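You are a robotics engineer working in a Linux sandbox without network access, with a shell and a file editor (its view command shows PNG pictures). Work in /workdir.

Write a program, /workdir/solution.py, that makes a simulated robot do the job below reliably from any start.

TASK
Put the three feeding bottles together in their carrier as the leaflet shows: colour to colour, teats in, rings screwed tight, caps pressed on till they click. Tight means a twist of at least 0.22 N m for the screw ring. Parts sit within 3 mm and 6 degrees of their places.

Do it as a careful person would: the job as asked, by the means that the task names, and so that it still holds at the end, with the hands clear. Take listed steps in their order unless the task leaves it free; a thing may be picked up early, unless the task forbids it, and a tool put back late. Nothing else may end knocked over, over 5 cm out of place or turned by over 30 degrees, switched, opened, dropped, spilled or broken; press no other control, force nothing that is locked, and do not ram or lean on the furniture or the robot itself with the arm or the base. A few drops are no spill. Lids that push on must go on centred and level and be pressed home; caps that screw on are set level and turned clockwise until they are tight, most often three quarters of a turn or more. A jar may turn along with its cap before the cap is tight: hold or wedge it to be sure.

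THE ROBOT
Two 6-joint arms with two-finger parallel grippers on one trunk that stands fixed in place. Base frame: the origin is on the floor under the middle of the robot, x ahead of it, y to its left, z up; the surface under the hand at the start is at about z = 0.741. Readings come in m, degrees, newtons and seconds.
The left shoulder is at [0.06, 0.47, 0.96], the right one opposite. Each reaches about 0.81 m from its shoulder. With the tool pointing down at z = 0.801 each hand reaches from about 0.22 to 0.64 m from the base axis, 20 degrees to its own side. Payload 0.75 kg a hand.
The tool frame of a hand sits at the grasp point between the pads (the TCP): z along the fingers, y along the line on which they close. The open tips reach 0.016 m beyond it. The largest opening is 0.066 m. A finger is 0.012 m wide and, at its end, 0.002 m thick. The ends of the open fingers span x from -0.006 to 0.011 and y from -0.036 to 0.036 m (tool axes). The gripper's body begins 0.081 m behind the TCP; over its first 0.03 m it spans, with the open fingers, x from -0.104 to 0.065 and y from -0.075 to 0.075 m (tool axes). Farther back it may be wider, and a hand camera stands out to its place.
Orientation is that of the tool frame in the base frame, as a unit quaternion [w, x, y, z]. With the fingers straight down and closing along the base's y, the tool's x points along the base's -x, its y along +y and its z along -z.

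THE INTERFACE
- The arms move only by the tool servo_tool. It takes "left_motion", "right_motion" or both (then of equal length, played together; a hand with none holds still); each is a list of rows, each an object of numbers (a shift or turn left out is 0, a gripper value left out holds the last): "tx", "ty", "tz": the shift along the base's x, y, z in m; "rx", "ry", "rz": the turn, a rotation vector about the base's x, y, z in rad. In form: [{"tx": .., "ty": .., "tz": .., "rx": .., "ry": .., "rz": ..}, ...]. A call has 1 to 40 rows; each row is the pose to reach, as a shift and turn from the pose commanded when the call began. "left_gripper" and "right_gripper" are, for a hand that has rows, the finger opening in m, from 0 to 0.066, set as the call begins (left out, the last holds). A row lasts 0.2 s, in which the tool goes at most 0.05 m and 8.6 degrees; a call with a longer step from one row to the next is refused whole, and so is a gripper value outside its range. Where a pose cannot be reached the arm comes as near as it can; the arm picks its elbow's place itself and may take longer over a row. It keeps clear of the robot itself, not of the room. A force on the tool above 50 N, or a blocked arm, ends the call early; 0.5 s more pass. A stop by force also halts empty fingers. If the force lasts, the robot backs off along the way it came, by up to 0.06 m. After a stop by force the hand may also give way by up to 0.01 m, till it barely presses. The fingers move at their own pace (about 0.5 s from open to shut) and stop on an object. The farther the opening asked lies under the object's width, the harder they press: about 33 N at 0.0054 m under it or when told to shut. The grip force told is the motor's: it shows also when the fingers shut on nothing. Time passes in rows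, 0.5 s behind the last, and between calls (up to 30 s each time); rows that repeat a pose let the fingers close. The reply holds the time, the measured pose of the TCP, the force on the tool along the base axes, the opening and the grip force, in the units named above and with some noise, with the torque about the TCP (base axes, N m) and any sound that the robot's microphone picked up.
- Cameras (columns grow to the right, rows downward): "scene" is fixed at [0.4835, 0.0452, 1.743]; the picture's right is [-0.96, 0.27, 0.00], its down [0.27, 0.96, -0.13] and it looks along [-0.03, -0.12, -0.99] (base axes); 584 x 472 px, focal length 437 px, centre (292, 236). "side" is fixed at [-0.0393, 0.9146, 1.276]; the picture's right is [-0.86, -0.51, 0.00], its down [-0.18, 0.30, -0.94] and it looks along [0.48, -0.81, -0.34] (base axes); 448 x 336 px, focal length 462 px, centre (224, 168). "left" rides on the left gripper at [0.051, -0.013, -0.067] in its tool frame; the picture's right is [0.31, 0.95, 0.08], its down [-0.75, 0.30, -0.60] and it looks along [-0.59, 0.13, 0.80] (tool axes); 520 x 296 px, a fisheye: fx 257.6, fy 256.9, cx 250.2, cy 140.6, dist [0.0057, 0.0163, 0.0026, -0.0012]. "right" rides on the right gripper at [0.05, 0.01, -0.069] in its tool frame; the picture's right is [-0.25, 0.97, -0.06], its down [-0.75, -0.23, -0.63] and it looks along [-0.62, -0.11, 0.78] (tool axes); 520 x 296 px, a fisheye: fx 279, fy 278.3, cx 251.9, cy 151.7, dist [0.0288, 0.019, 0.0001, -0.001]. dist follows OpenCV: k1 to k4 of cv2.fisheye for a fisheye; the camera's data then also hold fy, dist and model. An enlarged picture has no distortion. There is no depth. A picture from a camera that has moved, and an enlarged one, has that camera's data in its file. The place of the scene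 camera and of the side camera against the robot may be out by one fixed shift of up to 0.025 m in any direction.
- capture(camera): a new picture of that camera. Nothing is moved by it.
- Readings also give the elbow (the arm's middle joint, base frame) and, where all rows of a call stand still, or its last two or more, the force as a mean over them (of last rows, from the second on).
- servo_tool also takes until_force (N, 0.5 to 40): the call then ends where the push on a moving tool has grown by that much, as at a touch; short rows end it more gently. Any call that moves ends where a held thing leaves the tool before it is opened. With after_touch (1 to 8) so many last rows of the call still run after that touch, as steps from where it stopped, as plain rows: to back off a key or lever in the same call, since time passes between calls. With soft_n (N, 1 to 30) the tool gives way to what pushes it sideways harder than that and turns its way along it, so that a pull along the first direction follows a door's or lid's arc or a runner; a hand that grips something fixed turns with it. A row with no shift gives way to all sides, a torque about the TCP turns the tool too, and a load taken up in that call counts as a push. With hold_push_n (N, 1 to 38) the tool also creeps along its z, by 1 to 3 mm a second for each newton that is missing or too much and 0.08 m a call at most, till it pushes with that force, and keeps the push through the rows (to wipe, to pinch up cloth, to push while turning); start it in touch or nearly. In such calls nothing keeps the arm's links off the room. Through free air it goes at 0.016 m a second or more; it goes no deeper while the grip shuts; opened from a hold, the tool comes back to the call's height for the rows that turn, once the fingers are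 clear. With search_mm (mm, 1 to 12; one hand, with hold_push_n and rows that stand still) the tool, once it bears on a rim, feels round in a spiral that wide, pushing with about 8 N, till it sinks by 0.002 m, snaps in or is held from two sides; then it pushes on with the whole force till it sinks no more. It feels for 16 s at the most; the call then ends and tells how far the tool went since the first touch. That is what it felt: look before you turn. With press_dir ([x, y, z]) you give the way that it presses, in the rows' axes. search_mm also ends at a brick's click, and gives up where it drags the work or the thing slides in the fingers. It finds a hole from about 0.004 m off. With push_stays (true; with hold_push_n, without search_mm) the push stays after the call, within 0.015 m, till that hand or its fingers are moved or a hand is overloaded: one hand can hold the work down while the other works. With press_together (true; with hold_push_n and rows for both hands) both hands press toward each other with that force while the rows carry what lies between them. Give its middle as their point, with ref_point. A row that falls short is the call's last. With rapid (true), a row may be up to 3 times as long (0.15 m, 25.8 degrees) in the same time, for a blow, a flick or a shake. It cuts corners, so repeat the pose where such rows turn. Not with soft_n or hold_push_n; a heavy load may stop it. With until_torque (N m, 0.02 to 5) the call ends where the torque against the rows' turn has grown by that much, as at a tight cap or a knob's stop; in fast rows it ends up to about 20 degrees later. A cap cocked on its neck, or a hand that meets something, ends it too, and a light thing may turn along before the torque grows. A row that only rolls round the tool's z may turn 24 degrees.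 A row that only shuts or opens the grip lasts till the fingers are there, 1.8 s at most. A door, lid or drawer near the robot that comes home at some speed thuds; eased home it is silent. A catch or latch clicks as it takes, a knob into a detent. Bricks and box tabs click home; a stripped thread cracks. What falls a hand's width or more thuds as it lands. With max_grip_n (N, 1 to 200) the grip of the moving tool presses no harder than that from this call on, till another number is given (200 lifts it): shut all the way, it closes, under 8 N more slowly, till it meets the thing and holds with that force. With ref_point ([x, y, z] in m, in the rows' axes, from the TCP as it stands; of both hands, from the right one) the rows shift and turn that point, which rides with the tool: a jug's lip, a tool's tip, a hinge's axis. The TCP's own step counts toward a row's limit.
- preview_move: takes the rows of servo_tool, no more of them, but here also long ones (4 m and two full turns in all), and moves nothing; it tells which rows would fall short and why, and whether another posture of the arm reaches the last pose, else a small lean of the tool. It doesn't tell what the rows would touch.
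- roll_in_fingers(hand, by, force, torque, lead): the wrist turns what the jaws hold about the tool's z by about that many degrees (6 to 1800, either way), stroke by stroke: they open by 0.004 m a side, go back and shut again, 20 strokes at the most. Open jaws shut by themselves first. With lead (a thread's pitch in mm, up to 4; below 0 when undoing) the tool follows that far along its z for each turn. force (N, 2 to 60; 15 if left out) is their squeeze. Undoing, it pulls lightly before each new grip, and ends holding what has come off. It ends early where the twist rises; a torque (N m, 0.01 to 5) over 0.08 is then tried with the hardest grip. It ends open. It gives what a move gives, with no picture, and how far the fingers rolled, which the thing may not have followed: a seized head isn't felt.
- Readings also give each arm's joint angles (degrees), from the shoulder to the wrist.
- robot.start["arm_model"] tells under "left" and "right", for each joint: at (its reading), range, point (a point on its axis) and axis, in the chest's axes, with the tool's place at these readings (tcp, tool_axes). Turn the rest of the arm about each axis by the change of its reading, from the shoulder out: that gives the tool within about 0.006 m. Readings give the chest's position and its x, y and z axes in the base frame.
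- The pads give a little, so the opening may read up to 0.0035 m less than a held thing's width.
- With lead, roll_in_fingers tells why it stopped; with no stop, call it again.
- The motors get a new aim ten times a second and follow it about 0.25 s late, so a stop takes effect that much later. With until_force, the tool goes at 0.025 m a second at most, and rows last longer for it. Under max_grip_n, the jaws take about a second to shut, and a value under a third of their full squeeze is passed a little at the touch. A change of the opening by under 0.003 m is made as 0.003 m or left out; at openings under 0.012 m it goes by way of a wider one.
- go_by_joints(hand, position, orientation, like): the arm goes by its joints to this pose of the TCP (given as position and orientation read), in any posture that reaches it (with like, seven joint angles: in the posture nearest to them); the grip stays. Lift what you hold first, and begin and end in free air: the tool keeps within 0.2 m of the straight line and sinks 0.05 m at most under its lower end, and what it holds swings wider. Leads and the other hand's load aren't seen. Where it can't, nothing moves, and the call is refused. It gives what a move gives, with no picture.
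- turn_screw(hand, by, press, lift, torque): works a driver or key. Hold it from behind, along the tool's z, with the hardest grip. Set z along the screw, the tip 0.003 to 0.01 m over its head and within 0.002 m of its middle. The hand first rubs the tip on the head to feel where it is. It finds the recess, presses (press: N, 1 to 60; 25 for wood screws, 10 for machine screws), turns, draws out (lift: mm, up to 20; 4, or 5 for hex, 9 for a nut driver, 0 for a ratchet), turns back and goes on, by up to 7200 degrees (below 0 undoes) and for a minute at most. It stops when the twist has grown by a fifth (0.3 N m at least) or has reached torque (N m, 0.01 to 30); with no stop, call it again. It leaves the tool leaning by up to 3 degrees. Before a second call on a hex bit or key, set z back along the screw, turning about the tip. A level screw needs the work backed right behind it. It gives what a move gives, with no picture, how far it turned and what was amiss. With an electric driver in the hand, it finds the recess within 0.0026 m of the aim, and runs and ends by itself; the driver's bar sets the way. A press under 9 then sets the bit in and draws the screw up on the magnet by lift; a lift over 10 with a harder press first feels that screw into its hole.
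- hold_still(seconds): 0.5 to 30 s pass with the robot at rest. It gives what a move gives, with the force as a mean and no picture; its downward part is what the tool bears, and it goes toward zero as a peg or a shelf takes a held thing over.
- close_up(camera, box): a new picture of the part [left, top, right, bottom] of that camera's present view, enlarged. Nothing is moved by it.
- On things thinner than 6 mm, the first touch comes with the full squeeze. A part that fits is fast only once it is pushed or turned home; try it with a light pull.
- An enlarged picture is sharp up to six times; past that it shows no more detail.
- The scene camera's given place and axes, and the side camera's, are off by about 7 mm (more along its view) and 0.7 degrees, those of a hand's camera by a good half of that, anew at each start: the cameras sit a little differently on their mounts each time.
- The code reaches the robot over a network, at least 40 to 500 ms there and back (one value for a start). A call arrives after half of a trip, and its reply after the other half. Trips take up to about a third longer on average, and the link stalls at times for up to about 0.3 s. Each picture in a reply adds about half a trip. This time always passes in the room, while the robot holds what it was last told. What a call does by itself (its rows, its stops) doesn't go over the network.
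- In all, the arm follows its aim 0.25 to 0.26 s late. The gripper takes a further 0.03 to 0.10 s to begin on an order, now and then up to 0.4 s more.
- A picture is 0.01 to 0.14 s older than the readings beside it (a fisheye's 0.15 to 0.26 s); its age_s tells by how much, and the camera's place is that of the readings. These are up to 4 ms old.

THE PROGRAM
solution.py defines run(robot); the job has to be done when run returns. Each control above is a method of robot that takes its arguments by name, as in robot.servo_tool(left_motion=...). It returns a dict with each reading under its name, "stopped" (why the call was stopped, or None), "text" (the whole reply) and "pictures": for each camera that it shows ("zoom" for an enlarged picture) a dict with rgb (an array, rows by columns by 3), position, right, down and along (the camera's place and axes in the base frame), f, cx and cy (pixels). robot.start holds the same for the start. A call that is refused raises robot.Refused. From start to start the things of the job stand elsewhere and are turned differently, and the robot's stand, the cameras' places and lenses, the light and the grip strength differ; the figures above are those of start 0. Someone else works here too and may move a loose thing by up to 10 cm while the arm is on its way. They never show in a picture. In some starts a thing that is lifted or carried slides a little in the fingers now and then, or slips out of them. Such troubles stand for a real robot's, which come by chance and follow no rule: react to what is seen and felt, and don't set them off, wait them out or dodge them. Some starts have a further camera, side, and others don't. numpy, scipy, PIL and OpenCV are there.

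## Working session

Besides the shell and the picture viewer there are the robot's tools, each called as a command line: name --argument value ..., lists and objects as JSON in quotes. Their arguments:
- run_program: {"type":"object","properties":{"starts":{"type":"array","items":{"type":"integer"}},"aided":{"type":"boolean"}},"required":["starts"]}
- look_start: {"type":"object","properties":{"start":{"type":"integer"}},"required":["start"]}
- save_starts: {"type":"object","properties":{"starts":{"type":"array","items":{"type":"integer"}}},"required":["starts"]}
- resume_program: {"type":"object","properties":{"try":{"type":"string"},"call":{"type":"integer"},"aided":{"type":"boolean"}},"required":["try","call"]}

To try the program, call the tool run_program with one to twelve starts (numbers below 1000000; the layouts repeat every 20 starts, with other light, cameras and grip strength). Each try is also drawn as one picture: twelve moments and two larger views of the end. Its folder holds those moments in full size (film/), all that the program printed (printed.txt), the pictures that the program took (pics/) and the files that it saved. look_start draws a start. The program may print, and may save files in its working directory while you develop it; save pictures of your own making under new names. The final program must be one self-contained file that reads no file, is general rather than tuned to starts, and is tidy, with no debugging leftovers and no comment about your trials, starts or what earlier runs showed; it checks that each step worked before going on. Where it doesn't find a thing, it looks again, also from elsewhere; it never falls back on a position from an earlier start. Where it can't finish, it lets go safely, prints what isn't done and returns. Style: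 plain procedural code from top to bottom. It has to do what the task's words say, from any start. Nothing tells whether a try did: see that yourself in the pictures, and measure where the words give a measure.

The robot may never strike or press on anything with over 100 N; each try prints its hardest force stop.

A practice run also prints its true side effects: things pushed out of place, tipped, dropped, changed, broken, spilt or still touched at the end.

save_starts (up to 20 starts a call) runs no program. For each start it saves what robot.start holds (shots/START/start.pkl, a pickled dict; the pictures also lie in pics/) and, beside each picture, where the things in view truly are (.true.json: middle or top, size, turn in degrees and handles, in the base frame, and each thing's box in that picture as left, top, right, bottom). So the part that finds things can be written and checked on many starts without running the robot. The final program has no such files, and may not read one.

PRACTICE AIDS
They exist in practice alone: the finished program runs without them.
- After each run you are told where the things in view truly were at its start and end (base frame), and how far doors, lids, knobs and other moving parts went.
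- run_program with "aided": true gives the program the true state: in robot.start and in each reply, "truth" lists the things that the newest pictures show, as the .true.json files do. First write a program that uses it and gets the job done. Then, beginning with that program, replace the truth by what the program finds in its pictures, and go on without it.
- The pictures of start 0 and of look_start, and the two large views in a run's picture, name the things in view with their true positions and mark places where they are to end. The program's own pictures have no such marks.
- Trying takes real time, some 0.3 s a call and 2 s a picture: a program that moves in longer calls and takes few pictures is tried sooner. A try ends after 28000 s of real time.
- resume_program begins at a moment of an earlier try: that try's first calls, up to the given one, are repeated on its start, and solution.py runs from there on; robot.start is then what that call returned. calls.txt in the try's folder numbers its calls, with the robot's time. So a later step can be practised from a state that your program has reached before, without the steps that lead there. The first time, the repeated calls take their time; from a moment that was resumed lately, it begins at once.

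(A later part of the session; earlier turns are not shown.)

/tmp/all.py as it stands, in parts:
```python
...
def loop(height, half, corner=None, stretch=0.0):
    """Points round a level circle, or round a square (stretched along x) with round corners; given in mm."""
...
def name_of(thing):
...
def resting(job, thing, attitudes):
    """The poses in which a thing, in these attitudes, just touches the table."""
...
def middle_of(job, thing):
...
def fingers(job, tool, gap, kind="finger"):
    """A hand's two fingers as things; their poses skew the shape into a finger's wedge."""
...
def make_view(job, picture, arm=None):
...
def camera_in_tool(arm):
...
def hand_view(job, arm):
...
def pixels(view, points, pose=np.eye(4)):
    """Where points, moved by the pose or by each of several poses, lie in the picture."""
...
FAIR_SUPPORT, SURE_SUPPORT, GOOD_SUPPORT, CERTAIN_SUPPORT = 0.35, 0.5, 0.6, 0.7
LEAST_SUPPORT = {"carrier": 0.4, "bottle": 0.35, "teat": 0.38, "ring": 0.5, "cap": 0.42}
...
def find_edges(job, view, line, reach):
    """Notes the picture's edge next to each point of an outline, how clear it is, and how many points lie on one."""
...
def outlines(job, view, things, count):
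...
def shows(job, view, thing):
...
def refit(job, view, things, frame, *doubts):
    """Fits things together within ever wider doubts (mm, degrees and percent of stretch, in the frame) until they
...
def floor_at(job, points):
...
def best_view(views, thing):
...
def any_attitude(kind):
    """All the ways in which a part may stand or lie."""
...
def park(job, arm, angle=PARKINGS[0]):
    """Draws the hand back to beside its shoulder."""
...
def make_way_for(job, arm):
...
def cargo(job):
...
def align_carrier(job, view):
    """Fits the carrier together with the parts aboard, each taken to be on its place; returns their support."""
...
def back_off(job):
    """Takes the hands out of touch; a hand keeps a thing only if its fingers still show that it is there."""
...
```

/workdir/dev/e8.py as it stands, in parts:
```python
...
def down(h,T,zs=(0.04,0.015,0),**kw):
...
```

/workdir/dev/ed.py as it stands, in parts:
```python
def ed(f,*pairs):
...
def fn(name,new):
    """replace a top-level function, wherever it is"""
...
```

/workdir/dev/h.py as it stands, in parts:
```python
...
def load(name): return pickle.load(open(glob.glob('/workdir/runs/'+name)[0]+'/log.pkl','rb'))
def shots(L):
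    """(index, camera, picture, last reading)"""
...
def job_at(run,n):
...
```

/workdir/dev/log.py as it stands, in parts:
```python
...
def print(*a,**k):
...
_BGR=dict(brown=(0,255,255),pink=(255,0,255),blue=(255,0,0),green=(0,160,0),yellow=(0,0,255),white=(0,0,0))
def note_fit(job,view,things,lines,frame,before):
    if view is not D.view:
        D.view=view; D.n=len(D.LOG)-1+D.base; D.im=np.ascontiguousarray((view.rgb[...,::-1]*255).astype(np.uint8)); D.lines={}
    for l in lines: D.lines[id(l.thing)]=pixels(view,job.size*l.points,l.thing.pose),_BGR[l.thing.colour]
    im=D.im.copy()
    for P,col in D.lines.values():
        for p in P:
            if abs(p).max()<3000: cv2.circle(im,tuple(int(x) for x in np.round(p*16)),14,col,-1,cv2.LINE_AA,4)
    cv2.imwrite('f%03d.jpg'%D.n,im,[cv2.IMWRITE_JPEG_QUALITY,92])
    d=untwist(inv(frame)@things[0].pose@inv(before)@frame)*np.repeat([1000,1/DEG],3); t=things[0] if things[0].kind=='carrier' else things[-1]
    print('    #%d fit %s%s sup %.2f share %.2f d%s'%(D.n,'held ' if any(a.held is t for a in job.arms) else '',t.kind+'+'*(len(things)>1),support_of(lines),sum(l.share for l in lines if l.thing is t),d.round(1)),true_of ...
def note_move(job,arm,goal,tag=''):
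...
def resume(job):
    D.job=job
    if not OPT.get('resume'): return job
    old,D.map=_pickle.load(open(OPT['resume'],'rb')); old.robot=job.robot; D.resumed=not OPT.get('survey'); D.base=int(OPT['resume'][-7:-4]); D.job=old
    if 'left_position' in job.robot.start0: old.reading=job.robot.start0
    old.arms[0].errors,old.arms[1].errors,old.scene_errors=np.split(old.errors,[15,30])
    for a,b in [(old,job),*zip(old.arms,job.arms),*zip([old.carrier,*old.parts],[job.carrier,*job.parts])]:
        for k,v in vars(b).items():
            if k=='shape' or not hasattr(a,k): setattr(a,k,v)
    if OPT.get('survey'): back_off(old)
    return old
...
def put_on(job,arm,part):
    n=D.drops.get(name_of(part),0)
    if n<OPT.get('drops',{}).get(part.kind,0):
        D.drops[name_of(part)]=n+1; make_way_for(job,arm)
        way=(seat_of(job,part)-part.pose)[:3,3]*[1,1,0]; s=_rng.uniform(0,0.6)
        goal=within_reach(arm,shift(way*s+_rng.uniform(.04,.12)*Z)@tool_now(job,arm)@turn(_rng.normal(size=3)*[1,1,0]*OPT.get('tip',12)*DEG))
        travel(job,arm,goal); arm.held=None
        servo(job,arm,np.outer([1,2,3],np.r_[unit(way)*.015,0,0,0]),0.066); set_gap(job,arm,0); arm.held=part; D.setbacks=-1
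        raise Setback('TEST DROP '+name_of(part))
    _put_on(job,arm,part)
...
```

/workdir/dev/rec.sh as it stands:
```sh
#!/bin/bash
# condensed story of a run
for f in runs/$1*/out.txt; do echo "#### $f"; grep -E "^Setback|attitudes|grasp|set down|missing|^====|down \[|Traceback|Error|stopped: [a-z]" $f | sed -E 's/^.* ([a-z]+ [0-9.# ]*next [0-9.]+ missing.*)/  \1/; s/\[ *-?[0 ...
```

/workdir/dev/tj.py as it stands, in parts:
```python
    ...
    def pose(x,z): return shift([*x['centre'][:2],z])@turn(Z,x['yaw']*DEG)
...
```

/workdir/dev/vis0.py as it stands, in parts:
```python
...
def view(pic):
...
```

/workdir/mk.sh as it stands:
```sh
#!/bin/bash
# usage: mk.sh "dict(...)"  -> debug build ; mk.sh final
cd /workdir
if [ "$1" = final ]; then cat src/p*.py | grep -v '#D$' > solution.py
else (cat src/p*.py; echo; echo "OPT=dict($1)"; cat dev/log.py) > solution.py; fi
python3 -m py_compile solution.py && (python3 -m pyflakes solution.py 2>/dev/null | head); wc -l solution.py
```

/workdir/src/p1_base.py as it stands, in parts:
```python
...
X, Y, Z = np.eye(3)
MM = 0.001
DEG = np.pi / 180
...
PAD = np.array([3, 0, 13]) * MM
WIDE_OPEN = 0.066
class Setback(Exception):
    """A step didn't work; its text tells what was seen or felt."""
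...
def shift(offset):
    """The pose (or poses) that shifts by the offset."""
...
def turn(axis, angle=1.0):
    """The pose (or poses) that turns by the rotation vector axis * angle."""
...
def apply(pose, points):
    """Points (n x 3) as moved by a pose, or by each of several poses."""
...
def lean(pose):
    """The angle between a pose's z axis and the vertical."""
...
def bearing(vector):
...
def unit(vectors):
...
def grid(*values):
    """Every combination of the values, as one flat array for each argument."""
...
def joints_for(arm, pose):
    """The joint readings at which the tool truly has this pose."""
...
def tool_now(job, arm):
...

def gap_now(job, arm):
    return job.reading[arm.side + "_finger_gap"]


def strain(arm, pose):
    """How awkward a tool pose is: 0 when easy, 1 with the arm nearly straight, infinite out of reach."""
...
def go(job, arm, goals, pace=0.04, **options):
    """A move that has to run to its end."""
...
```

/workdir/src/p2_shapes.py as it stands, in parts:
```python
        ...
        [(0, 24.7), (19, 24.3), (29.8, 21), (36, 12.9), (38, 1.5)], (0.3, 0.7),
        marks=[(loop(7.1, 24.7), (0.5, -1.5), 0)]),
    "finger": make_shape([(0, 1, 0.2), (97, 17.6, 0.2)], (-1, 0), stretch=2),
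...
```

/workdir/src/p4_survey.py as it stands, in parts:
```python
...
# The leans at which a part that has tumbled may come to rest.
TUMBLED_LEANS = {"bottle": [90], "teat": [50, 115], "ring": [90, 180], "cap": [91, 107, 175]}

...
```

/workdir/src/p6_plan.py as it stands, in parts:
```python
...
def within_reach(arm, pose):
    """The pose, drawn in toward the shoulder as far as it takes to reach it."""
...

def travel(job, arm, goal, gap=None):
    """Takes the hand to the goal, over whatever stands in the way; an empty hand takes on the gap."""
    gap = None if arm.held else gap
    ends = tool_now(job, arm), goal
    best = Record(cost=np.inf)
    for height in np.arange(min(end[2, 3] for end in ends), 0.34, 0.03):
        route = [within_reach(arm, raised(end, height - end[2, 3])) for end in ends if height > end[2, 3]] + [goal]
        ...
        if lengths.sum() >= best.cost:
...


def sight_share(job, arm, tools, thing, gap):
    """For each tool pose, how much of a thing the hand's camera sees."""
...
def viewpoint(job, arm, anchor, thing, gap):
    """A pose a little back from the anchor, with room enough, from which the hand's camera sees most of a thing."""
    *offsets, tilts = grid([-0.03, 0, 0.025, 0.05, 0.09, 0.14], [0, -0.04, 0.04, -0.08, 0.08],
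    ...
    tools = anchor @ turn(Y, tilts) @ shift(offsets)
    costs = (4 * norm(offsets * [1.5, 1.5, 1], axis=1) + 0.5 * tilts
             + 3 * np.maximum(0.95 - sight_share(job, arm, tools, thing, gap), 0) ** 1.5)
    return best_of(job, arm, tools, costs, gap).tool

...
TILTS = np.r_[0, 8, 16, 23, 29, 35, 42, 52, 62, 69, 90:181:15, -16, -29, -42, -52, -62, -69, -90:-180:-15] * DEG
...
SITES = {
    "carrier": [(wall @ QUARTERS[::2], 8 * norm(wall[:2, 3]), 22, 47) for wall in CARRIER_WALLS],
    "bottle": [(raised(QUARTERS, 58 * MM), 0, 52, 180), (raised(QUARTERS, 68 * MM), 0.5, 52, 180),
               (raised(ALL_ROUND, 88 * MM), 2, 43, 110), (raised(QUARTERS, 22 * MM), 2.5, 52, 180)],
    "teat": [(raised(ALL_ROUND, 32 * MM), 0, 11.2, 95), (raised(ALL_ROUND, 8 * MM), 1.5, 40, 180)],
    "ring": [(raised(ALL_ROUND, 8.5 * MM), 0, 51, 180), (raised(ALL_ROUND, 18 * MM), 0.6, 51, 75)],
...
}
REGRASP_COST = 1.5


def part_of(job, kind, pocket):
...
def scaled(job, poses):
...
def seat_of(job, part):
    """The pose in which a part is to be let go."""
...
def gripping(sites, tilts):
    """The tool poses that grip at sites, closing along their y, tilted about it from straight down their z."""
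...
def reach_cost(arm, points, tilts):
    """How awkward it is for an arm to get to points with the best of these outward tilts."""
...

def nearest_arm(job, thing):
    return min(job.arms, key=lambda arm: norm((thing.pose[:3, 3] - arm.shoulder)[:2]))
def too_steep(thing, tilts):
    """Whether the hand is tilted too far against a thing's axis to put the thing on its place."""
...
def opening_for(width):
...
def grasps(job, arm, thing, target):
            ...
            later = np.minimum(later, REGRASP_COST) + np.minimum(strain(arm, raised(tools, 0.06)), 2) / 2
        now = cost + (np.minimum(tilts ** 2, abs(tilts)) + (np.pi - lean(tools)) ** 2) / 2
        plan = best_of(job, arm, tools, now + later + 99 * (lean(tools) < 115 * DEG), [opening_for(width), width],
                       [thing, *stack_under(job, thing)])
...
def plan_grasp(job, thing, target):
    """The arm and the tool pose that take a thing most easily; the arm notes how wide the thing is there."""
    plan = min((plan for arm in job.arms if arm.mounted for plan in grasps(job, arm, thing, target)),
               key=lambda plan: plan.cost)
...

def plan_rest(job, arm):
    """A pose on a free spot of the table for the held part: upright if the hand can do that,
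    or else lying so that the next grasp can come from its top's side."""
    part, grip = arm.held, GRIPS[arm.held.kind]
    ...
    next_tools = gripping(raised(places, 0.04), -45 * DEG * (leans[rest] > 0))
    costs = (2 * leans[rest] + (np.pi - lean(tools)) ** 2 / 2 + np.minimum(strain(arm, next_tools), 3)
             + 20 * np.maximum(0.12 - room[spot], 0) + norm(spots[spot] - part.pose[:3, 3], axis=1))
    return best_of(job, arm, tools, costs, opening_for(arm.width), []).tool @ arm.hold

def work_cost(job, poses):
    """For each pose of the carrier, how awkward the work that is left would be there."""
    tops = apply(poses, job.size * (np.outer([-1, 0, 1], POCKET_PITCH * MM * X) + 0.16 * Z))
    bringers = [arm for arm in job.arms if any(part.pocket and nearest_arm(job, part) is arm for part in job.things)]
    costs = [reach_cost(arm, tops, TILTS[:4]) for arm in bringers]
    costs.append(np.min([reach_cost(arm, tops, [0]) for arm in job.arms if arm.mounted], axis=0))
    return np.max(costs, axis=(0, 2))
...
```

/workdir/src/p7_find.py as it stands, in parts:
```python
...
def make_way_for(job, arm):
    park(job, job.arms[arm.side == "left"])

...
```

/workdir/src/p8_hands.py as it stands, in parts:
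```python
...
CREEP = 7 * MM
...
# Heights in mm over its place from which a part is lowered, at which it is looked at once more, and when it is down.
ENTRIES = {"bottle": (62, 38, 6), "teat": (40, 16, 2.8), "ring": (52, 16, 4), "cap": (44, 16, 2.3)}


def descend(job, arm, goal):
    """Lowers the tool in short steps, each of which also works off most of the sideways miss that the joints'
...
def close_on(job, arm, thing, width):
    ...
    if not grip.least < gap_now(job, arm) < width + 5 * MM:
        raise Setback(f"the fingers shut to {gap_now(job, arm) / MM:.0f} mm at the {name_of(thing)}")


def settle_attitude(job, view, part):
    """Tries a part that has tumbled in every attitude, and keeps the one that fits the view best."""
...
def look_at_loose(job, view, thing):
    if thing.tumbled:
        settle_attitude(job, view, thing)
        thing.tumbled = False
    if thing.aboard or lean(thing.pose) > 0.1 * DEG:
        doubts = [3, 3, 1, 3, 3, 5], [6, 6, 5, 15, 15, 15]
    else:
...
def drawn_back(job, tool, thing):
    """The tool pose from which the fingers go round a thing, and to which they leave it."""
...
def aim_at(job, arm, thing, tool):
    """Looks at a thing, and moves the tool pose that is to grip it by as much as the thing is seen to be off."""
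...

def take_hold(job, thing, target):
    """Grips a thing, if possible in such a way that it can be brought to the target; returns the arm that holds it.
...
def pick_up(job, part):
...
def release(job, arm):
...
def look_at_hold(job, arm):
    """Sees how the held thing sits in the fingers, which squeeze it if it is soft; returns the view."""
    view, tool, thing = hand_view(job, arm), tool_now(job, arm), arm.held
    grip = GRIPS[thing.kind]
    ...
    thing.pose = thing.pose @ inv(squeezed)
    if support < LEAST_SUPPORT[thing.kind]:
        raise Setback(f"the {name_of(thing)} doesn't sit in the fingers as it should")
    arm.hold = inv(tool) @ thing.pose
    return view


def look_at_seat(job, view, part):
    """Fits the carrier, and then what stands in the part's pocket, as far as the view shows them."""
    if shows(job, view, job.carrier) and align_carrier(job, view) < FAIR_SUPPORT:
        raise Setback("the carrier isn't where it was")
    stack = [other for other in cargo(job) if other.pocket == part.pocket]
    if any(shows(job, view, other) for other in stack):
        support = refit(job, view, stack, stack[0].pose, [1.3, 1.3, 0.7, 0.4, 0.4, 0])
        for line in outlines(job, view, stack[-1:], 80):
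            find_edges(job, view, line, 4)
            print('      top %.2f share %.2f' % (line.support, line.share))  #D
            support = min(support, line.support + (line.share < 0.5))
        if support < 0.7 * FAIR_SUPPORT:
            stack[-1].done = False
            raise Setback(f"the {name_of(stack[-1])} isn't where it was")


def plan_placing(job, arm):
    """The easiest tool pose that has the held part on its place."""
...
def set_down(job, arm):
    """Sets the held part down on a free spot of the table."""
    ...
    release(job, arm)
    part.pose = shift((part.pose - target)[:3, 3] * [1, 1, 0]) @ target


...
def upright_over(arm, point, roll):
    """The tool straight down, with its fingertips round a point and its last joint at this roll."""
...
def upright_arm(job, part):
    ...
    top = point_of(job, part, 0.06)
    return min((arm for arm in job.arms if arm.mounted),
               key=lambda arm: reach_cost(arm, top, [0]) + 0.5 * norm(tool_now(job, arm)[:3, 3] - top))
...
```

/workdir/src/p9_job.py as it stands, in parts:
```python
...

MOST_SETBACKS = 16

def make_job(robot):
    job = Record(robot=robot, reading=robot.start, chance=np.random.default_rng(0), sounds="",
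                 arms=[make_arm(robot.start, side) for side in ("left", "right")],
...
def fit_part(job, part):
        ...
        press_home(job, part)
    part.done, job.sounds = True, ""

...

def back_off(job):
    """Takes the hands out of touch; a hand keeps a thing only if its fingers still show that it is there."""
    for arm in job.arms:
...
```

```bash
cd /workdir && f=runs/043_start219/out.txt; grep -B5 "shut to 0 mm at the green ring" $f | cut -c1-130; grep -B4 "blue teat isn't" $f | cut -c1-130; grep -B2 "pink cap isn't" $f | cut -c1-130 | grep fit; grep -A8 -m1 "set down at \[560. 480" $f | cut -c1-130 | grep fit
```

```text
   grasp right cost 1.13 tilt 24 strain 0.00 crowd 0.04 site 19 hold 23 [ 32.  47.  79.  28.  45. -79.]
    #1080 fit ring sup 0.89 share 0.86 d[ 0.   0.   0.  -0.3 -0.1  0.5] E[ 0.2  0.4 -1.1] tilt 0/1
    #1082 fit ring sup 0.92 share 0.79 d[ 0.  -0.4  0.1 -0.1 -0.1  0.2] E[ 0.2 -0.  -0.9] tilt 0/1
      [1084]  off[ 1.   0.   0.8  0.1 -0.3  0.3] F[-6. -2.  2.] T0.01 g65.8
      gap 0.0 force 24
Setback: the fingers shut to 0 mm at the green ring
 (0.3 -1.5 10.1|3) (-0.4 -0.4 4.8|3) (-0.8 0.2 0.7|3)
    #934 fit held ring sup 0.88 share 0.78 d[ 0.2 -0.  -0.1  0.  -0.1 -0. ] E[0.7 0.1 0.2] tilt 1/0
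    #934 fit teat+ sup 0.12 share 0.27 d[ 0.5  2.7 -0.5 -0.5  0.1 -0. ] E[-2.9  1.6 -1.4] tilt 0/1
      top 0.31 share 0.22
Setback: the blue teat isn't where it was
    #1256 fit cap sup 0.04 share 0.79 d[ 0.3 -0.8 -0.   0.3  0.3 -0.3] E[ 27.7 -27.4   1.9] tilt 153/107
    #1256 fit cap sup 0.02 share 0.78 d[-3.5  1.7  2.7 -3.9 -3.5  0.5] E[ 24.  -24.9   4.6] tilt 153/112
    #1287 fit cap sup 0.01 share 0.81 d[ 0.3  2.7  0.1 -0.5  0.  -0.4] E[ 0.3 31.7  4. ] tilt 180/107
    #1287 fit cap sup 0.17 share 0.82 d[ -4.1 -29.4  -4.3 -29.2  -3.6   7.8] E[-4.1 -0.4 -0.3] tilt 180/78
    #1318 fit cap sup 0.01 share 0.82 d[ 0.3 -8.2 -0.2  3.8  0.   0. ] E[ 1.2 19.   3.8] tilt 180/111
    #1318 fit cap sup 0.18 share 0.81 d[ -0.8 -32.3   9.8   0.9  -6.    2.2] E[ 0.  -5.1 13.8] tilt 180/108
    #564 fit teat sup 0.49 share 0.43 d[-5.   8.6 -0.1  0.8  0.8  2.4] E[  0.4 -14.6   3.1] tilt 0/51
    #564 fit teat sup 0.63 share 0.44 d[-5.9 10.2 -2.6 -4.8  2.4 -1.9] E[ -0.5 -13.    0.5] tilt 0/45
    #566 fit teat sup 0.56 share 0.58 d[-0.6  1.3 -0.  -0.9 -0.1 -0.4] E[ -1.  -11.7   0.5] tilt 0/44
    #566 fit teat sup 0.73 share 0.58 d[  0.8   3.2   0.4 -11.5   3.    1.4] E[ 0.3 -9.8  1. ] tilt 0/34
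```

```bash
cd /workdir && python3 - <<'E'
exec(open('dev/h.py').read())
L=load('043_start219'); S={s[0]+397:s for s in shots(L)}
job=job_at('043_start219',1297); cap=job.parts[9]
ims=[]
for n in(1238,1240,1299,1301):
    job.reading=S[n][3]; v=make_view(job,S[n][2],job.arms[1])
    c=job_at('043_start219',1236 if n<1290 else 1297).parts[9]
    p=pixels(v,middle_of(job,c)[None])[0]
    ims.append(cv2.resize(cv2.getRectSubPix(np.ascontiguousarray(S[n][2]['rgb'][...,::-1]),(140,140),tuple(map(float,p))),(280,280),interpolation=cv2.INTER_CUBIC))
v=best_view([make_view(job,S[n][2]) for n in range(1292,1298) if n in S and S[n][1]=='zoom'],cap)
p=pixels(v,middle_of(job,cap)[None])[0]
ims.append(cv2.resize(cv2.getRectSubPix((v.rgb[...,::-1]*255).astype(np.uint8),(100,100),tuple(map(float,p))),(280,280),interpolation=cv2.INTER_CUBIC))
cv2.imwrite('v/a.png',np.hstack(ims))
import re
T=np.array([[float(x) for x in m] for f in glob.glob('runs/036*/out.txt') for m in re.findall(r'top ([\d.]+) share ([\d.]+)',open(f).read())])
for lo,hi in((0,.3),(.3,.4),(.4,.5),(.5,1.1)):
    m=(T[:,1]>=lo)&(T[:,1]<hi); print(lo,m.sum(),np.percentile(T[m,0],[0,2,10,50]))
E
```

```text
0 45 [0.02 0.02 0.18 0.62]
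0.3 28 [0.01 0.01 0.36 0.67]
0.4 17 [0.41 0.42 0.45 0.73]
0.5 208 [0.03 0.46 0.63 0.79]
```

View /workdir/v/a.png

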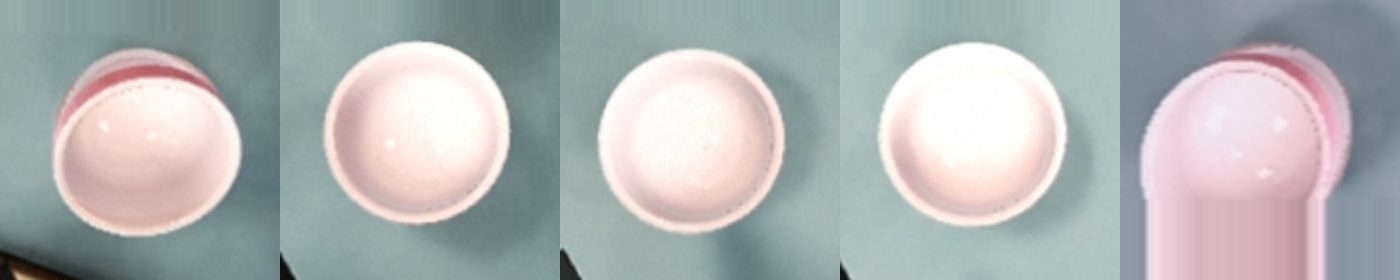

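```bash
cd /workdir && python3 - <<'E'
import sys,re; sys.path.insert(0,'dev')
from ed import *
ed('p2','marks=[(loop(7.1, 24.7), (0.5, -1.5), 0)]),','marks=[(loop(7.1, 24.7), (0.5, -1.5), 0), (loop(0, 22.2), (-1, 0), 0)]),')
ed('p4','"cap": [91, 107, 175]}','"cap": [100, 130, 180]}')
ed('p1','''def gap_now(job, arm):''','''def other_arm(job, arm):
    return job.arms[arm.side == "left"]


def gap_now(job, arm):''')
ed('p7','park(job, job.arms[arm.side == "left"])','park(job, other_arm(job, arm))')
ed('p6','''def travel(job, arm, goal, gap=None):''','''def whim(job, count=1):
    """Random costs, so that a step that has failed is tried in another way."""
    return min(job.retries, 3) * job.chance.uniform(0, 0.3, count)


def travel(job, arm, goal, gap=None):''',
'''from which the hand's camera sees most of a thing."""''','''from which the hand's camera sees most of a thing;
    it looks aslant at one that may have tumbled."""''',
'''    costs = (4 * norm(offsets * [1.5, 1.5, 1], axis=1) + 0.5 * tilts
''','''    steepness = unit((tools @ camera_in_tool(arm))[:, :3, 3] - middle_of(job, thing))[:, 2]
    costs = (4 * norm(offsets * [1.5, 1.5, 1], axis=1) + 0.5 * tilts + whim(job, len(tools))
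             + 8 * thing.tumbled * np.maximum(steepness - 0.87, 0)
''',
'''        now = cost + (np.minimum(tilts ** 2, abs(tilts)) + (np.pi - lean(tools)) ** 2) / 2
''','''        now = (cost + whim(job) + whim(job, len(tools))
               + (np.minimum(tilts ** 2, abs(tilts)) + (np.pi - lean(tools)) ** 2) / 2)
''',
'''def work_cost(job, poses):''','''def plan_handover(job, giver):
    """The tool poses of the hand that holds a ring or cap and of the other one, which takes it from its top's side."""
    taker = other_arm(job, giver)
    heading, slant, spin, quarter = grid([-30, 0, 30], range(30, 91, 15), range(0, 360, 15), [-90, 90])
    poses = (shift(MEETING_POINT) @ turn(Z, bearing(taker.shoulder - giver.shoulder) + heading * DEG)
             @ turn(Y, slant * DEG) @ turn(Z, spin * DEG))
    sites = turn(Z, bearing(inv(giver.hold)[:3, 1]) - np.pi / 2 + quarter * DEG) @ SITES[giver.held.kind][0][0][0]
    giving, taking = poses @ inv(giver.hold), poses @ gripping(scaled(job, sites), 0)
    costs = 0
    for arm, tools in ((giver, giving), (taker, taking), (taker, taking @ shift(-0.1 * Z))):
        wrist = joints_for(arm, tools)[:, 3:] - [0, 70 * DEG, 0]
        costs += strain(arm, tools) + (np.pi - lean(tools)) ** 2 + wrist ** 2 @ [0.3, 1, 0.1]
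    print('   handover cost %.2f' % costs.min(), *[(joints_for(a, t[costs.argmin()]) / DEG).round() for a, t in ((giver, giving), (taker, taking))])  #D
    return giving[costs.argmin()], taking[costs.argmin()]


def work_cost(job, poses):''',
'REGRASP_COST = 1.5\n','REGRASP_COST = 1.5\nMEETING_POINT = np.array([0.38, 0, 0.3])\n',
'''def plan_rest(job, arm):
    """A pose on a free spot of the table for the held part: upright if the hand can do that,
    or else lying so that the next grasp can come from its top's side."""''','''def plan_rest(job, arm):
    """A pose on a free spot of the table for the held part, from which some hand can take it to its place:
    upright if this hand can do that, or else lying so that the next grasp can come from its top's side."""''',
'''    costs = (2 * leans[rest] + (np.pi - lean(tools)) ** 2 / 2 + np.minimum(strain(arm, next_tools), 3)
''','''    onward = np.min([strain(other, next_tools) + reach_cost(other, seat_of(job, part)[:3, 3] + 0.06 * Z, TILTS[:7])
                     for other in job.arms if other.mounted], axis=0)
    costs = (2 * leans[rest] + (np.pi - lean(tools)) ** 2 / 2 + np.minimum(onward, 3)
''')
fn('take_hold','''
def come_near(job, arm, thing, tool):
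    """Opens the hand and takes it to a good viewpoint near a grasp; returns the grasp as the look corrects it."""
    opening = opening_for(arm.width)
    travel(job, arm, viewpoint(job, arm, drawn_back(job, tool, thing) @ shift(0.02 * Z), thing, opening), opening)
    return aim_at(job, arm, thing, tool)


def close_in(job, arm, thing, tool):
    """Looks once more at a thing, brings the fingers round it and grips it."""
    hold = inv(tool) @ thing.pose
    go(job, arm, [drawn_back(job, tool, thing)], 2 * CREEP)
    if sight_share(job, arm, tool_now(job, arm)[None], thing, gap_now(job, arm))[0] > 0.4:
        tool = aim_at(job, arm, thing, tool)
    go(job, arm, [tool @ shift(-0.022 * Z)], 2 * CREEP)
    go(job, arm, [tool], CREEP)
    note_move(job, arm, tool)  #D
    if norm((tool_now(job, arm) - tool)[:3, 3]) > 7 * MM:
        raise Setback(f"the {arm.side} hand stopped short of the {name_of(thing)}")
    close_on(job, arm, thing, arm.width)
    arm.held, arm.hold = thing, inv(tool_now(job, arm)) @ thing.pose
    arm.hold[1, 3] = hold[1, 3]


def take_hold(job, thing, target):
    """Grips a thing, if possible in such a way that it can be brought to the target; returns the arm that holds it.
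    For a thing that may have tumbled, the grasp is planned anew after a first look."""
    for _ in range(1 + thing.tumbled):
        arm, tool = plan_grasp(job, thing, target)
        make_way_for(job, arm)
        tool = come_near(job, arm, thing, tool)
    close_in(job, arm, thing, tool)
    return arm
''')
fn('fetch','''
def hand_over(job, giver):
    """Turns a ring or cap the right way up by passing it to the other hand."""
    part, taker = giver.held, other_arm(job, giver)
    giving, taking = plan_handover(job, giver)
    hold, taker.width = inv(taking) @ giving @ giver.hold, giver.width
    make_way_for(job, giver)
    travel(job, giver, giving)
    look_at_hold(job, giver)
    things = job.things
    job.things = things + fingers(job, tool_now(job, giver), gap_now(job, giver))
    close_in(job, taker, part, come_near(job, taker, part, part.pose @ inv(hold)))
    job.things = things
    release(job, giver)
    park(job, giver)


def is_held_right(job, arm):
    """Whether the hand, as it holds a part, can put it on its place without the fingers being in the way."""
    lowest, highest = HOLD_HEIGHTS[arm.held.kind]
    return (lowest < (inv(arm.hold) @ shift(PAD))[2, 3] / job.size / MM < highest
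            and not too_steep(arm.held, np.pi - lean(arm.hold)) and plan_placing(job, arm).cost < 5)


def fetch(job, part):
    """Gets a part into a hand such that it can be put on; that may take a handover, or setting it down."""
    for arm in job.arms:
        if arm.held not in (None, part):
            set_down(job, arm)
    for _ in range(5):
        arm = next((arm for arm in job.arms if arm.held), None) or pick_up(job, part)
        look_at_hold(job, arm)
        if is_held_right(job, arm):
            return arm
        if part.kind in ("ring", "cap") and lean(arm.hold) < 135 * DEG and other_arm(job, arm).mounted:
            hand_over(job, arm)
        else:
            set_down(job, arm)
    raise Setback(f"the {name_of(part)} can't be gripped the right way")
''')
fn('look_at_seat','''
def look_at_seat(job, view, part):
    """Fits the carrier, and then what stands in the part's pocket, as far as the view shows them."""
    if shows(job, view, job.carrier) and align_carrier(job, view) < FAIR_SUPPORT:
        raise Setback("the carrier isn't where it was")
    stack = [other for other in cargo(job) if other.pocket == part.pocket]
    if any(shows(job, view, other) for other in stack):
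        refit(job, view, stack, stack[0].pose, [1.3, 1.3, 0.7, 0.4, 0.4, 0])
        for line in outlines(job, view, stack[-1:], 80):
            find_edges(job, view, line, 4)
            print('      top %.2f share %.2f' % (line.support, line.share))  #D
            if line.share > 0.5 and line.support < 0.7 * FAIR_SUPPORT:
                line.thing.done = False
                raise Setback(f"the {name_of(line.thing)} isn't where it was")
''')
ed('p8','''"cap": (44, 16, 2.3)}
''','''"cap": (44, 16, 2.3)}
# Between which of its heights, in mm, a part has to be held to be put on.
HOLD_HEIGHTS = {"bottle": (45, 78), "teat": (22, 48), "ring": (0, 25), "cap": (3, 30)}
''','''    part.pose = shift((part.pose - target)[:3, 3] * [1, 1, 0]) @ target
''','''    part.pose, part.tumbled = shift((part.pose - target)[:3, 3] * [1, 1, 0]) @ target, bool(lean(target) > DEG)
''','''doubts = [3, 3, 1, 3, 3, 5], [6, 6, 5, 15, 15, 15]''','''doubts = [3, 3, 1, 3, 3, 5], [8, 8, 8, 3, 3, 3], [6, 6, 5, 15, 15, 15]''',
'''        raise Setback(f"the fingers shut to''','''        thing.tumbled = bool(thing.pocket) and not thing.aboard
        raise Setback(f"the fingers shut to''')
ed('p9','sounds="",','sounds="", retries=0,','''part.done, job.sounds = True, ""''','''part.done, job.sounds, job.retries = True, "", 0''',
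'''            back_off(job)
''','''            job.retries += 1
            back_off(job)
''','MOST_SETBACKS = 16','MOST_SETBACKS = 24')
ed('dev/log.py','D.setbacks=-1','D.setbacks=job.retries=-1')
E
./mk.sh "setbacks=3,drops=dict(cap=1),resume='/workdir/runs/043_start219/job1236.pkl',survey=True,seed=5"
```

```text
2015 solution.py
```

resume_program --try "043_start219" --call 1236 --aided true

```text
start 219: the program ran to its end; ended at 2315 s after 53 calls; force stops 0; side effects: none; picture: runs/044_start219/film.png
truly, at the start (base frame, m): bottle carrier middle [0.54, 0.027, 0.755], turned 18.0 degrees; feeding bottle middle [0.557, 0.288, 0.79], turned -21.0 degrees; bottle teat middle [0.456, 0.182, 0.762], turned 169.0 degrees; feeding bottle middle [0.631, 0.262, 0.79], turned -125.0 degrees; bottle teat middle [0.525, 0.195, 0.762], turned 65.0 degrees; feeding bottle middle [0.471, 0.307, 0.79], turned -45.0 degrees; bottle teat middle [0.633, 0.192, 0.762], turned -168.0 degrees; screw ring middle [0.434, -0.21, 0.751], turned 140.0 degrees; teat cap middle [0.493, -0.3, 0.759], turned 110.0 degrees; screw ring middle [0.502, -0.225, 0.751], turned 131.0 degrees; teat cap middle [0.612, -0.302, 0.759], turned 59.0 degrees; screw ring middle [0.593, -0.198, 0.751], turned 125.0 degrees; teat cap middle [0.409, -0.306, 0.759], turned 89.0 degrees; bottle drying tray middle [0.547, 0.233, 0.742], turned -96.0 degrees; ring drying tray middle [0.518, -0.26, 0.742], turned -98.0 degrees
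truly, at the end (base frame, m): bottle carrier middle [0.314, -0.013, 0.755], turned 25.0 degrees; feeding bottle middle [0.241, -0.048, 0.794], turned 116.0 degrees; bottle teat middle [0.442, 0.06, 0.749], turned -53.0 degrees; feeding bottle middle [0.314, -0.013, 0.794], turned 113.0 degrees; bottle teat middle [0.313, -0.014, 0.86], turned 148.0 degrees; feeding bottle middle [0.386, 0.022, 0.794], turned -154.0 degrees; bottle teat middle [0.242, -0.049, 0.86], turned -139.0 degrees; screw ring middle [0.241, -0.048, 0.846], turned 117.0 degrees; teat cap middle [0.302, -0.096, 0.757], turned -152.0 degrees; screw ring middle [0.53, 0.02, 0.747], turned 41.0 degrees; teat cap middle [0.612, -0.302, 0.759], turned 59.0 degrees; screw ring middle [0.278, -0.445, 0.747], turned -100.0 degrees; teat cap middle [0.409, -0.306, 0.759], turned 89.0 degrees; ring drying tray middle [0.518, -0.26, 0.742], turned -98.0 degrees
Setback: the right hand stopped short of the pink cap
Setback: the pink cap doesn't sit in the fingers as it should
Setback: the pink cap doesn't sit in the fingers as it should
Not done: pink cap, blue cap, green cap
cpu 24 s, calls 54
```

```bash
cd /workdir && sed -i 's/attitudes|grasp/attitudes|handover|grasp/' dev/rec.sh; dev/rec.sh 044 90
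```

```text
#### runs/044_start219/out.txt
 cap 0.77#0 next 0.00 missing []
==== pink cap call 243 t 2212
 grasp right cost 0.07 tilt 13 strain 0.00 crowd 0.00 site 11 hold 8 
 attitudes 0.61 [(0.61, 23), (0.6, 10), (0.35, 89), (0.32, 86), (0.31, 90), (0.29, 134)]
 grasp right cost 0.22 tilt 10 strain 0.00 crowd 0.01 site 11 hold 16 
Setback: the right hand stopped short of the pink cap
 c 0.69 c 0.85 c 0.87 missing []
==== pink cap call 261 t 2263
 grasp right cost 0.75 tilt 8 strain 0.05 crowd 0.00 site 18 hold 0 
Setback: the pink cap doesn't sit in the fingers as it should
 c 0.86 c 0.86 missing []
==== pink cap call 279 t 2295
Setback: the pink cap doesn't sit in the fingers as it should
 set down at [ 280. -440. 0.] lean 0
```

```bash
cd /workdir && sed -i "s/int(OPT\['resume'\]\[-7:-4\])/int(OPT['resume'].split('job')[-1][:-4])/" dev/log.py; n=$(grep "==== pink ring" runs/036_start214/out.txt | awk '{print $5}'); echo $n; ./mk.sh "setbacks=3,drops=dict(ring=1,cap=1),tip=35,resume='/workdir/runs/036_start214/job$n.pkl',survey=True,seed=5"
```

```text
256
2015 solution.py
```

resume_program --try "036_start214" --call 256 --aided true

```text
start 214: the program ran to its end; ended at 722 s after 197 calls; force stops 0; side effects: none; picture: runs/045_start214/film.png
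truly, at the start (base frame, m): bottle carrier middle [0.517, -0.069, 0.765], turned 153.0 degrees; feeding bottle middle [0.562, 0.187, 0.798], turned -118.0 degrees; bottle teat middle [0.452, 0.136, 0.772], turned 121.0 degrees; feeding bottle middle [0.474, 0.205, 0.798], turned 42.0 degrees; bottle teat middle [0.519, 0.1, 0.772], turned -20.0 degrees; feeding bottle middle [0.647, 0.157, 0.798], turned 146.0 degrees; bottle teat middle [0.615, 0.098, 0.772], turned 129.0 degrees; screw ring middle [0.443, -0.305, 0.762], turned -111.0 degrees; teat cap middle [0.439, -0.378, 0.77], turned -164.0 degrees; screw ring middle [0.522, -0.29, 0.762], turned -51.0 degrees; teat cap middle [0.535, -0.391, 0.77], turned -161.0 degrees; screw ring middle [0.593, -0.31, 0.762], turned 49.0 degrees; teat cap middle [0.598, -0.399, 0.77], turned -159.0 degrees; bottle drying tray middle [0.552, 0.149, 0.754], turned -103.0 degrees; ring drying tray middle [0.521, -0.339, 0.754], turned -91.0 degrees
truly, at the end (base frame, m): bottle carrier middle [0.33, 0.018, 0.765], turned 122.0 degrees; feeding bottle middle [0.37, -0.045, 0.802], turned -151.0 degrees; bottle teat middle [0.37, -0.046, 0.863], turned -163.0 degrees; feeding bottle middle [0.33, 0.018, 0.802], turned 32.0 degrees; bottle teat middle [0.291, 0.082, 0.863], turned -48.0 degrees; feeding bottle middle [0.291, 0.082, 0.802], turned 32.0 degrees; bottle teat middle [0.331, 0.017, 0.863], turned 97.0 degrees; screw ring middle [0.37, -0.045, 0.85], turned 1.0 degrees; teat cap middle [0.439, -0.378, 0.77], turned -164.0 degrees; screw ring middle [0.234, -0.155, 0.773], turned 44.0 degrees; teat cap middle [0.535, -0.391, 0.77], turned -161.0 degrees; screw ring middle [0.592, -0.31, 0.762], turned 49.0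 degrees; teat cap middle [0.598, -0.399, 0.77], turned -159.0 degrees; ring drying tray middle [0.521, -0.339, 0.754], turned -91.0 degrees
Setback: the blue ring doesn't sit in the fingers as it should
Setback: the blue ring doesn't sit in the fingers as it should
Setback: the blue ring doesn't sit in the fingers as it should
Not done: blue ring, green ring, pink cap, blue cap, green cap
cpu 21 s, calls 198
```

```bash
cd /workdir && dev/rec.sh 045 90 | grep -v "^====" | head -70
```

```text
#### runs/045_start214/out.txt
 r 0.96 r 0.98 r 0.97 c 0.87 c 0.88 c 0.85 missing []
 grasp right cost 0.52 tilt 16 strain 0.00 crowd 0.09 site 8 hold 16 
Setback: TEST DROP pink ring
 ring 0.94#0 next 0.00 missing []
 grasp right cost 0.04 tilt 9 strain 0.00 crowd 0.00 site 8 hold 8 
 attitudes 0.93 [(0.93, 1), (0.93, 1), (0.63, 174), (0.41, 91), (0.41, 84), (0.37, 106)]
 grasp right cost 0.02 tilt 9 strain 0.00 crowd 0.00 site 8 hold 8 
 down [-0. -0.4 -1.1] lean 1.1
 r 0.98 r 0.97 c 0.83 c 0.85 c 0.87 missing []
 grasp right cost 0.19 tilt 16 strain 0.00 crowd 0.03 site 8 hold 16 
Setback: TEST DROP blue ring
 ring 0.75#0 next 0.00 missing []
 grasp right cost 2.71 tilt 36 strain 0.00 crowd 0.20 site 17 hold 69 
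 attitudes 0.59 [(0.69, 92), (0.61, 90), (0.59, 83), (0.58, 83), (0.51, 82), (0.41, 26)]
 grasp right cost 3.49 tilt 47 strain 0.01 crowd 0.15 site 8 hold 105 
Setback: the blue ring doesn't sit in the fingers as it should
 r 0.97 c 0.83 c 0.86 c 0.86 missing []
Setback: the blue ring doesn't sit in the fingers as it should
 r 0.96 c 0.82 c 0.86 c 0.86 missing []
Setback: the blue ring doesn't sit in the fingers as it should
 set down at [ 240. -160. 25.] lean 90
```

```bash
cd /workdir && f=runs/045_start214/out.txt; grep -m1 -B12 "blue ring doesn't" $f | grep -E "fit|gap" | cut -c1-130; cd runs/045_start214; python3 ../../dev/mont.py ../../v/a.png 4 0.7 $(grep -m1 -B12 "blue ring doesn't" out.txt | grep -o "#[0-9]* fit" | tr -dc '0-9\n' | uniq | sed 's/.*/f&.jpg/')
```

```text
    #418 fit ring sup 0.57 share 0.75 d[ 0.1 -0.6 -0.1 -0.7  0.7  1.9] E[2.5 1.5 0.6] tilt 90/93
    #418 fit ring sup 0.58 share 0.73 d[-0.   0.4 -1.2 -1.4  0.8  1.3] E[ 2.3  2.5 -0.4] tilt 90/93
    #418 fit ring sup 0.56 share 0.75 d[ 0.  -0.4 -0.3  1.   4.5  1.9] E[2.4 1.7 0.5] tilt 90/93
    #420 fit ring sup 0.59 share 0.74 d[ 0.3 -0.1 -0.2 -0.2  0.2 -0.4] E[2.8 1.4 0.5] tilt 90/93
    #420 fit ring sup 0.59 share 0.74 d[ 0.2  0.3 -0.6 -0.3  0.3 -0.3] E[2.7 1.8 0.1] tilt 90/93
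    #420 fit ring sup 0.59 share 0.74 d[ 0.2 -0.1 -0.1 -1.6 -1.4 -0.4] E[2.7 1.4 0.6] tilt 90/93
      gap 46.9 force 33
    #425 fit held ring sup 0.45 share 0.70 d[ 1.2  0.6 -1.  -0.1 -1.1  0. ] E[2.  1.2 1.7] tilt 89/92
    #425 fit held ring sup 0.27 share 0.63 d[3.  0.2 1.5 0.1 2.7 0. ] E[ 2.3  3.8 -0. ] tilt 89/95
    #425 fit held ring sup 0.31 share 0.64 d[4.4 0.1 3.4 1.6 6.9 0.7] E[ 2.3  5.7 -1.3] tilt 89/99
```

View /workdir/v/a.png

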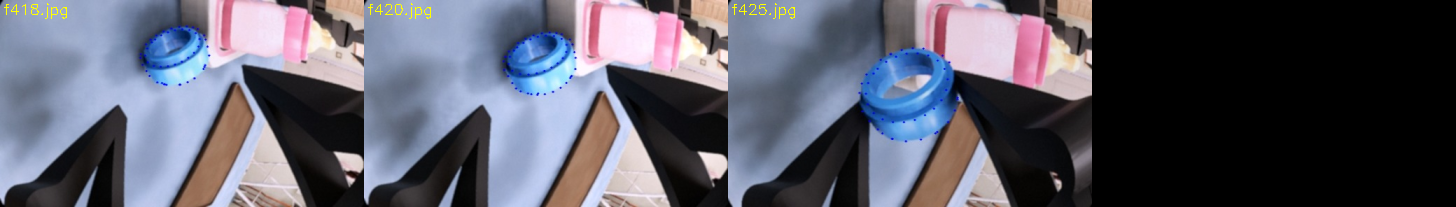

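```bash
cd /workdir && python3 - <<'E'
import sys,re; sys.path.insert(0,'dev')
from ed import *
fn('settle_attitude','''
def settle_attitude(job, part):
    """Looks from three sides at a part that may have tumbled, and keeps the attitude that fits the views best."""
    arm, middle, views = nearest_arm(ready_arms(job), part), middle_of(job, part), []
    make_way_for(job, arm)
    for roll in (-110, 0, 110):
        anchor = within_reach(arm, upright_over(arm, middle + 0.03 * Z, roll * DEG))
        travel(job, arm, viewpoint(job, arm, anchor, part, WIDE_OPEN), WIDE_OPEN)
        views.append(hand_view(job, arm))
    poses = resting(job, part, any_attitude(part.kind))
    offsets = (middle - apply(poses, job.size * part.shape.height / 2 * Z[None])[:, 0]) * [1, 1, 0]
    poses = [part.pose, *shift(offsets + floor_at(job, middle[None]) * Z) @ poses]
    for keep in (8, 1):
        fits = []
        for part.pose in poses:
            supports = [refit(job, view, [part], shift(middle_of(job, part)), [3, 3, 4, 9, 9, 9]) for view in views]
            fits.append(Record(support=sum(supports), pose=part.pose))
        poses = [best.pose for best in sorted(fits, key=lambda best: -best.support)[:keep]]
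    print('      attitudes', sorted([(round(float(p.support) / 3, 2), round(lean(p.pose) / DEG), round(bearing(p.pose[:3, 2]) / DEG)) for p in fits])[::-1][:6])  #D
    part.pose, part.tumbled = poses[0], False
''')
fn('take_hold','''
def take_hold(job, thing, target):
    """Grips a thing, if possible in such a way that it can be brought to the target; returns the arm that holds it."""
    if thing.tumbled:
        settle_attitude(job, thing)
    arm, tool = plan_grasp(job, thing, target)
    make_way_for(job, arm)
    close_in(job, arm, thing, come_near(job, arm, thing, tool))
    return arm
''')
fn('nearest_arm','''
def ready_arms(job):
    return [arm for arm in job.arms if arm.mounted]


def nearest_arm(arms, thing):
    return min(arms, key=lambda arm: norm((thing.pose[:3, 3] - arm.shoulder)[:2]))
''')
ed('p8','''    if thing.tumbled:
        settle_attitude(job, view, thing)
        thing.tumbled = False
''','','''    if support < LEAST_SUPPORT[thing.kind]:
        raise Setback(f"the {name_of(thing)} doesn't sit in the fingers as it should")
    arm.hold = inv(tool) @ thing.pose
''','''    if support < LEAST_SUPPORT[thing.kind]:
        if thing.tumbled:
            set_down(job, arm)
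        thing.tumbled = True
        raise Setback(f"the {name_of(thing)} doesn't sit in the fingers as it should")
    arm.hold, thing.tumbled = inv(tool) @ thing.pose, False
''','''which squeeze it if it is soft; returns the view."""''','''which squeeze it if it is soft; returns the view.
    What can't be made out twice running is set down."""''',
'min((arm for arm in job.arms if arm.mounted),','min(ready_arms(job),')
ed('p6','nearest_arm(job, part)','nearest_arm(job.arms, part)','for arm in job.arms if arm.mounted for plan','for arm in ready_arms(job) for plan',
'for other in job.arms if other.mounted]','for other in ready_arms(job)]','for arm in job.arms if arm.mounted], axis=0))','for arm in ready_arms(job)], axis=0))')
ed('p7','nearest_arm(job, part)','nearest_arm(job.arms, part)')
ed('dev/log.py','''before):
''','''before):
    if things[0].tumbled and not any(a.held is things[0] for a in job.arms): return
''')
E
n=$(grep -A1 "TEST DROP blue ring" runs/045_start214/out.txt | awk '/at call/{print $3}'); echo $n;  ./mk.sh "setbacks=3,drops=dict(ring=1,cap=1),tip=35,resume='/workdir/runs/036_start214/job256.pkl',survey=True,seed=5"
```

```text
403
2029 solution.py
```

resume_program --try "036_start214" --call 256 --aided true

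```text
start 214: the program ran to its end; ended at 716 s after 165 calls; force stops 0; side effects: none; picture: runs/046_start214/film.png
truly, at the start (base frame, m): bottle carrier middle [0.517, -0.069, 0.765], turned 153.0 degrees; feeding bottle middle [0.562, 0.187, 0.798], turned -118.0 degrees; bottle teat middle [0.452, 0.136, 0.772], turned 121.0 degrees; feeding bottle middle [0.474, 0.205, 0.798], turned 42.0 degrees; bottle teat middle [0.519, 0.1, 0.772], turned -20.0 degrees; feeding bottle middle [0.647, 0.157, 0.798], turned 146.0 degrees; bottle teat middle [0.615, 0.098, 0.772], turned 129.0 degrees; screw ring middle [0.443, -0.305, 0.762], turned -111.0 degrees; teat cap middle [0.439, -0.378, 0.77], turned -164.0 degrees; screw ring middle [0.522, -0.29, 0.762], turned -51.0 degrees; teat cap middle [0.535, -0.391, 0.77], turned -161.0 degrees; screw ring middle [0.593, -0.31, 0.762], turned 49.0 degrees; teat cap middle [0.598, -0.399, 0.77], turned -159.0 degrees; bottle drying tray middle [0.552, 0.149, 0.754], turned -103.0 degrees; ring drying tray middle [0.521, -0.339, 0.754], turned -91.0 degrees
truly, at the end (base frame, m): bottle carrier middle [0.329, 0.018, 0.765], turned 123.0 degrees; feeding bottle middle [0.334, -0.194, 0.773], turned -80.0 degrees; bottle teat middle [0.273, -0.206, 0.772], turned -76.0 degrees; feeding bottle middle [0.329, 0.017, 0.802], turned 33.0 degrees; bottle teat middle [0.288, 0.08, 0.863], turned -47.0 degrees; feeding bottle middle [0.289, 0.08, 0.802], turned 34.0 degrees; bottle teat middle [0.329, 0.016, 0.863], turned 99.0 degrees; screw ring middle [0.282, -0.203, 0.773], turned -80.0 degrees; teat cap middle [0.439, -0.379, 0.77], turned -164.0 degrees; screw ring middle [0.522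, -0.29, 0.762], turned -50.0 degrees; teat cap middle [0.534, -0.391, 0.77], turned -161.0 degrees; screw ring middle [0.592, -0.31, 0.762], turned 49.0 degrees; teat cap middle [0.598, -0.399, 0.77], turned -159.0 degrees; ring drying tray middle [0.521, -0.339, 0.754], turned -91.0 degrees
Setback: the pink ring isn't where it was
Setback: the pink teat isn't where it was
Setback: the pink teat isn't on its place
Setback: the pink teat isn't on its place
Not done: pink teat, pink ring, blue ring, green ring, pink cap, blue cap, green cap
cpu 67 s, calls 166
```

```bash
cd /workdir && dev/rec.sh 046 90 | grep -v "^====\|^ [rc] 0" | head -70
```

```text
#### runs/046_start214/out.txt
 grasp right cost 0.51 tilt 16 strain 0.00 crowd 0.09 site 8 hold 16 
Setback: the pink ring isn't where it was
 ring 0.95#0 next 0.00 missing []
 attitudes [(0.94, 1, 89), (0.94, 1, 77), (0.93, 1, 94), (0.62, 174, 98), (0.41, 136, -38)
 grasp right cost 1.21 tilt 9 strain 0.00 crowd 0.17 site 8 hold 8 
Setback: TEST DROP pink ring
 ring 0.95#0 next 0.00 missing []
 attitudes [(0.92, 1, 100), (0.91, 1, 100), (0.64, 169, 112), (0.58, 0, 131), (0.57, 168, 
 grasp right cost 0.07 tilt 15 strain 0.00 crowd 0.00 site 8 hold 16 
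 down [ 0.4 -1.3 5. ] lean 0.5
 down [ 1.2 -1.2 4.6] lean 0.3
Setback: the pink teat isn't where it was
Setback: the pink teat isn't on its place
 teat next 0.33 missing [('teat', 'yellow')]
 teat next 0.38 missing [('teat', 'yellow')]
 teat next 0.33 missing [('teat', 'yellow')]
 teat next 0.29 missing [('teat', 'yellow')]
 teat next 0.27 missing [('teat', 'yellow')]
 teat next 0.30 missing [('teat', 'yellow')]
 teat next 0.35 missing [('teat', 'yellow')]
 teat next 0.16 missing [('teat', 'yellow')]
 teat next 0.24 missing [('teat', 'yellow')]
 teat next 0.35 missing [('teat', 'yellow')]
Setback: the pink teat isn't on its place
 set down at [ 280. -200. -0.] lean 0
```

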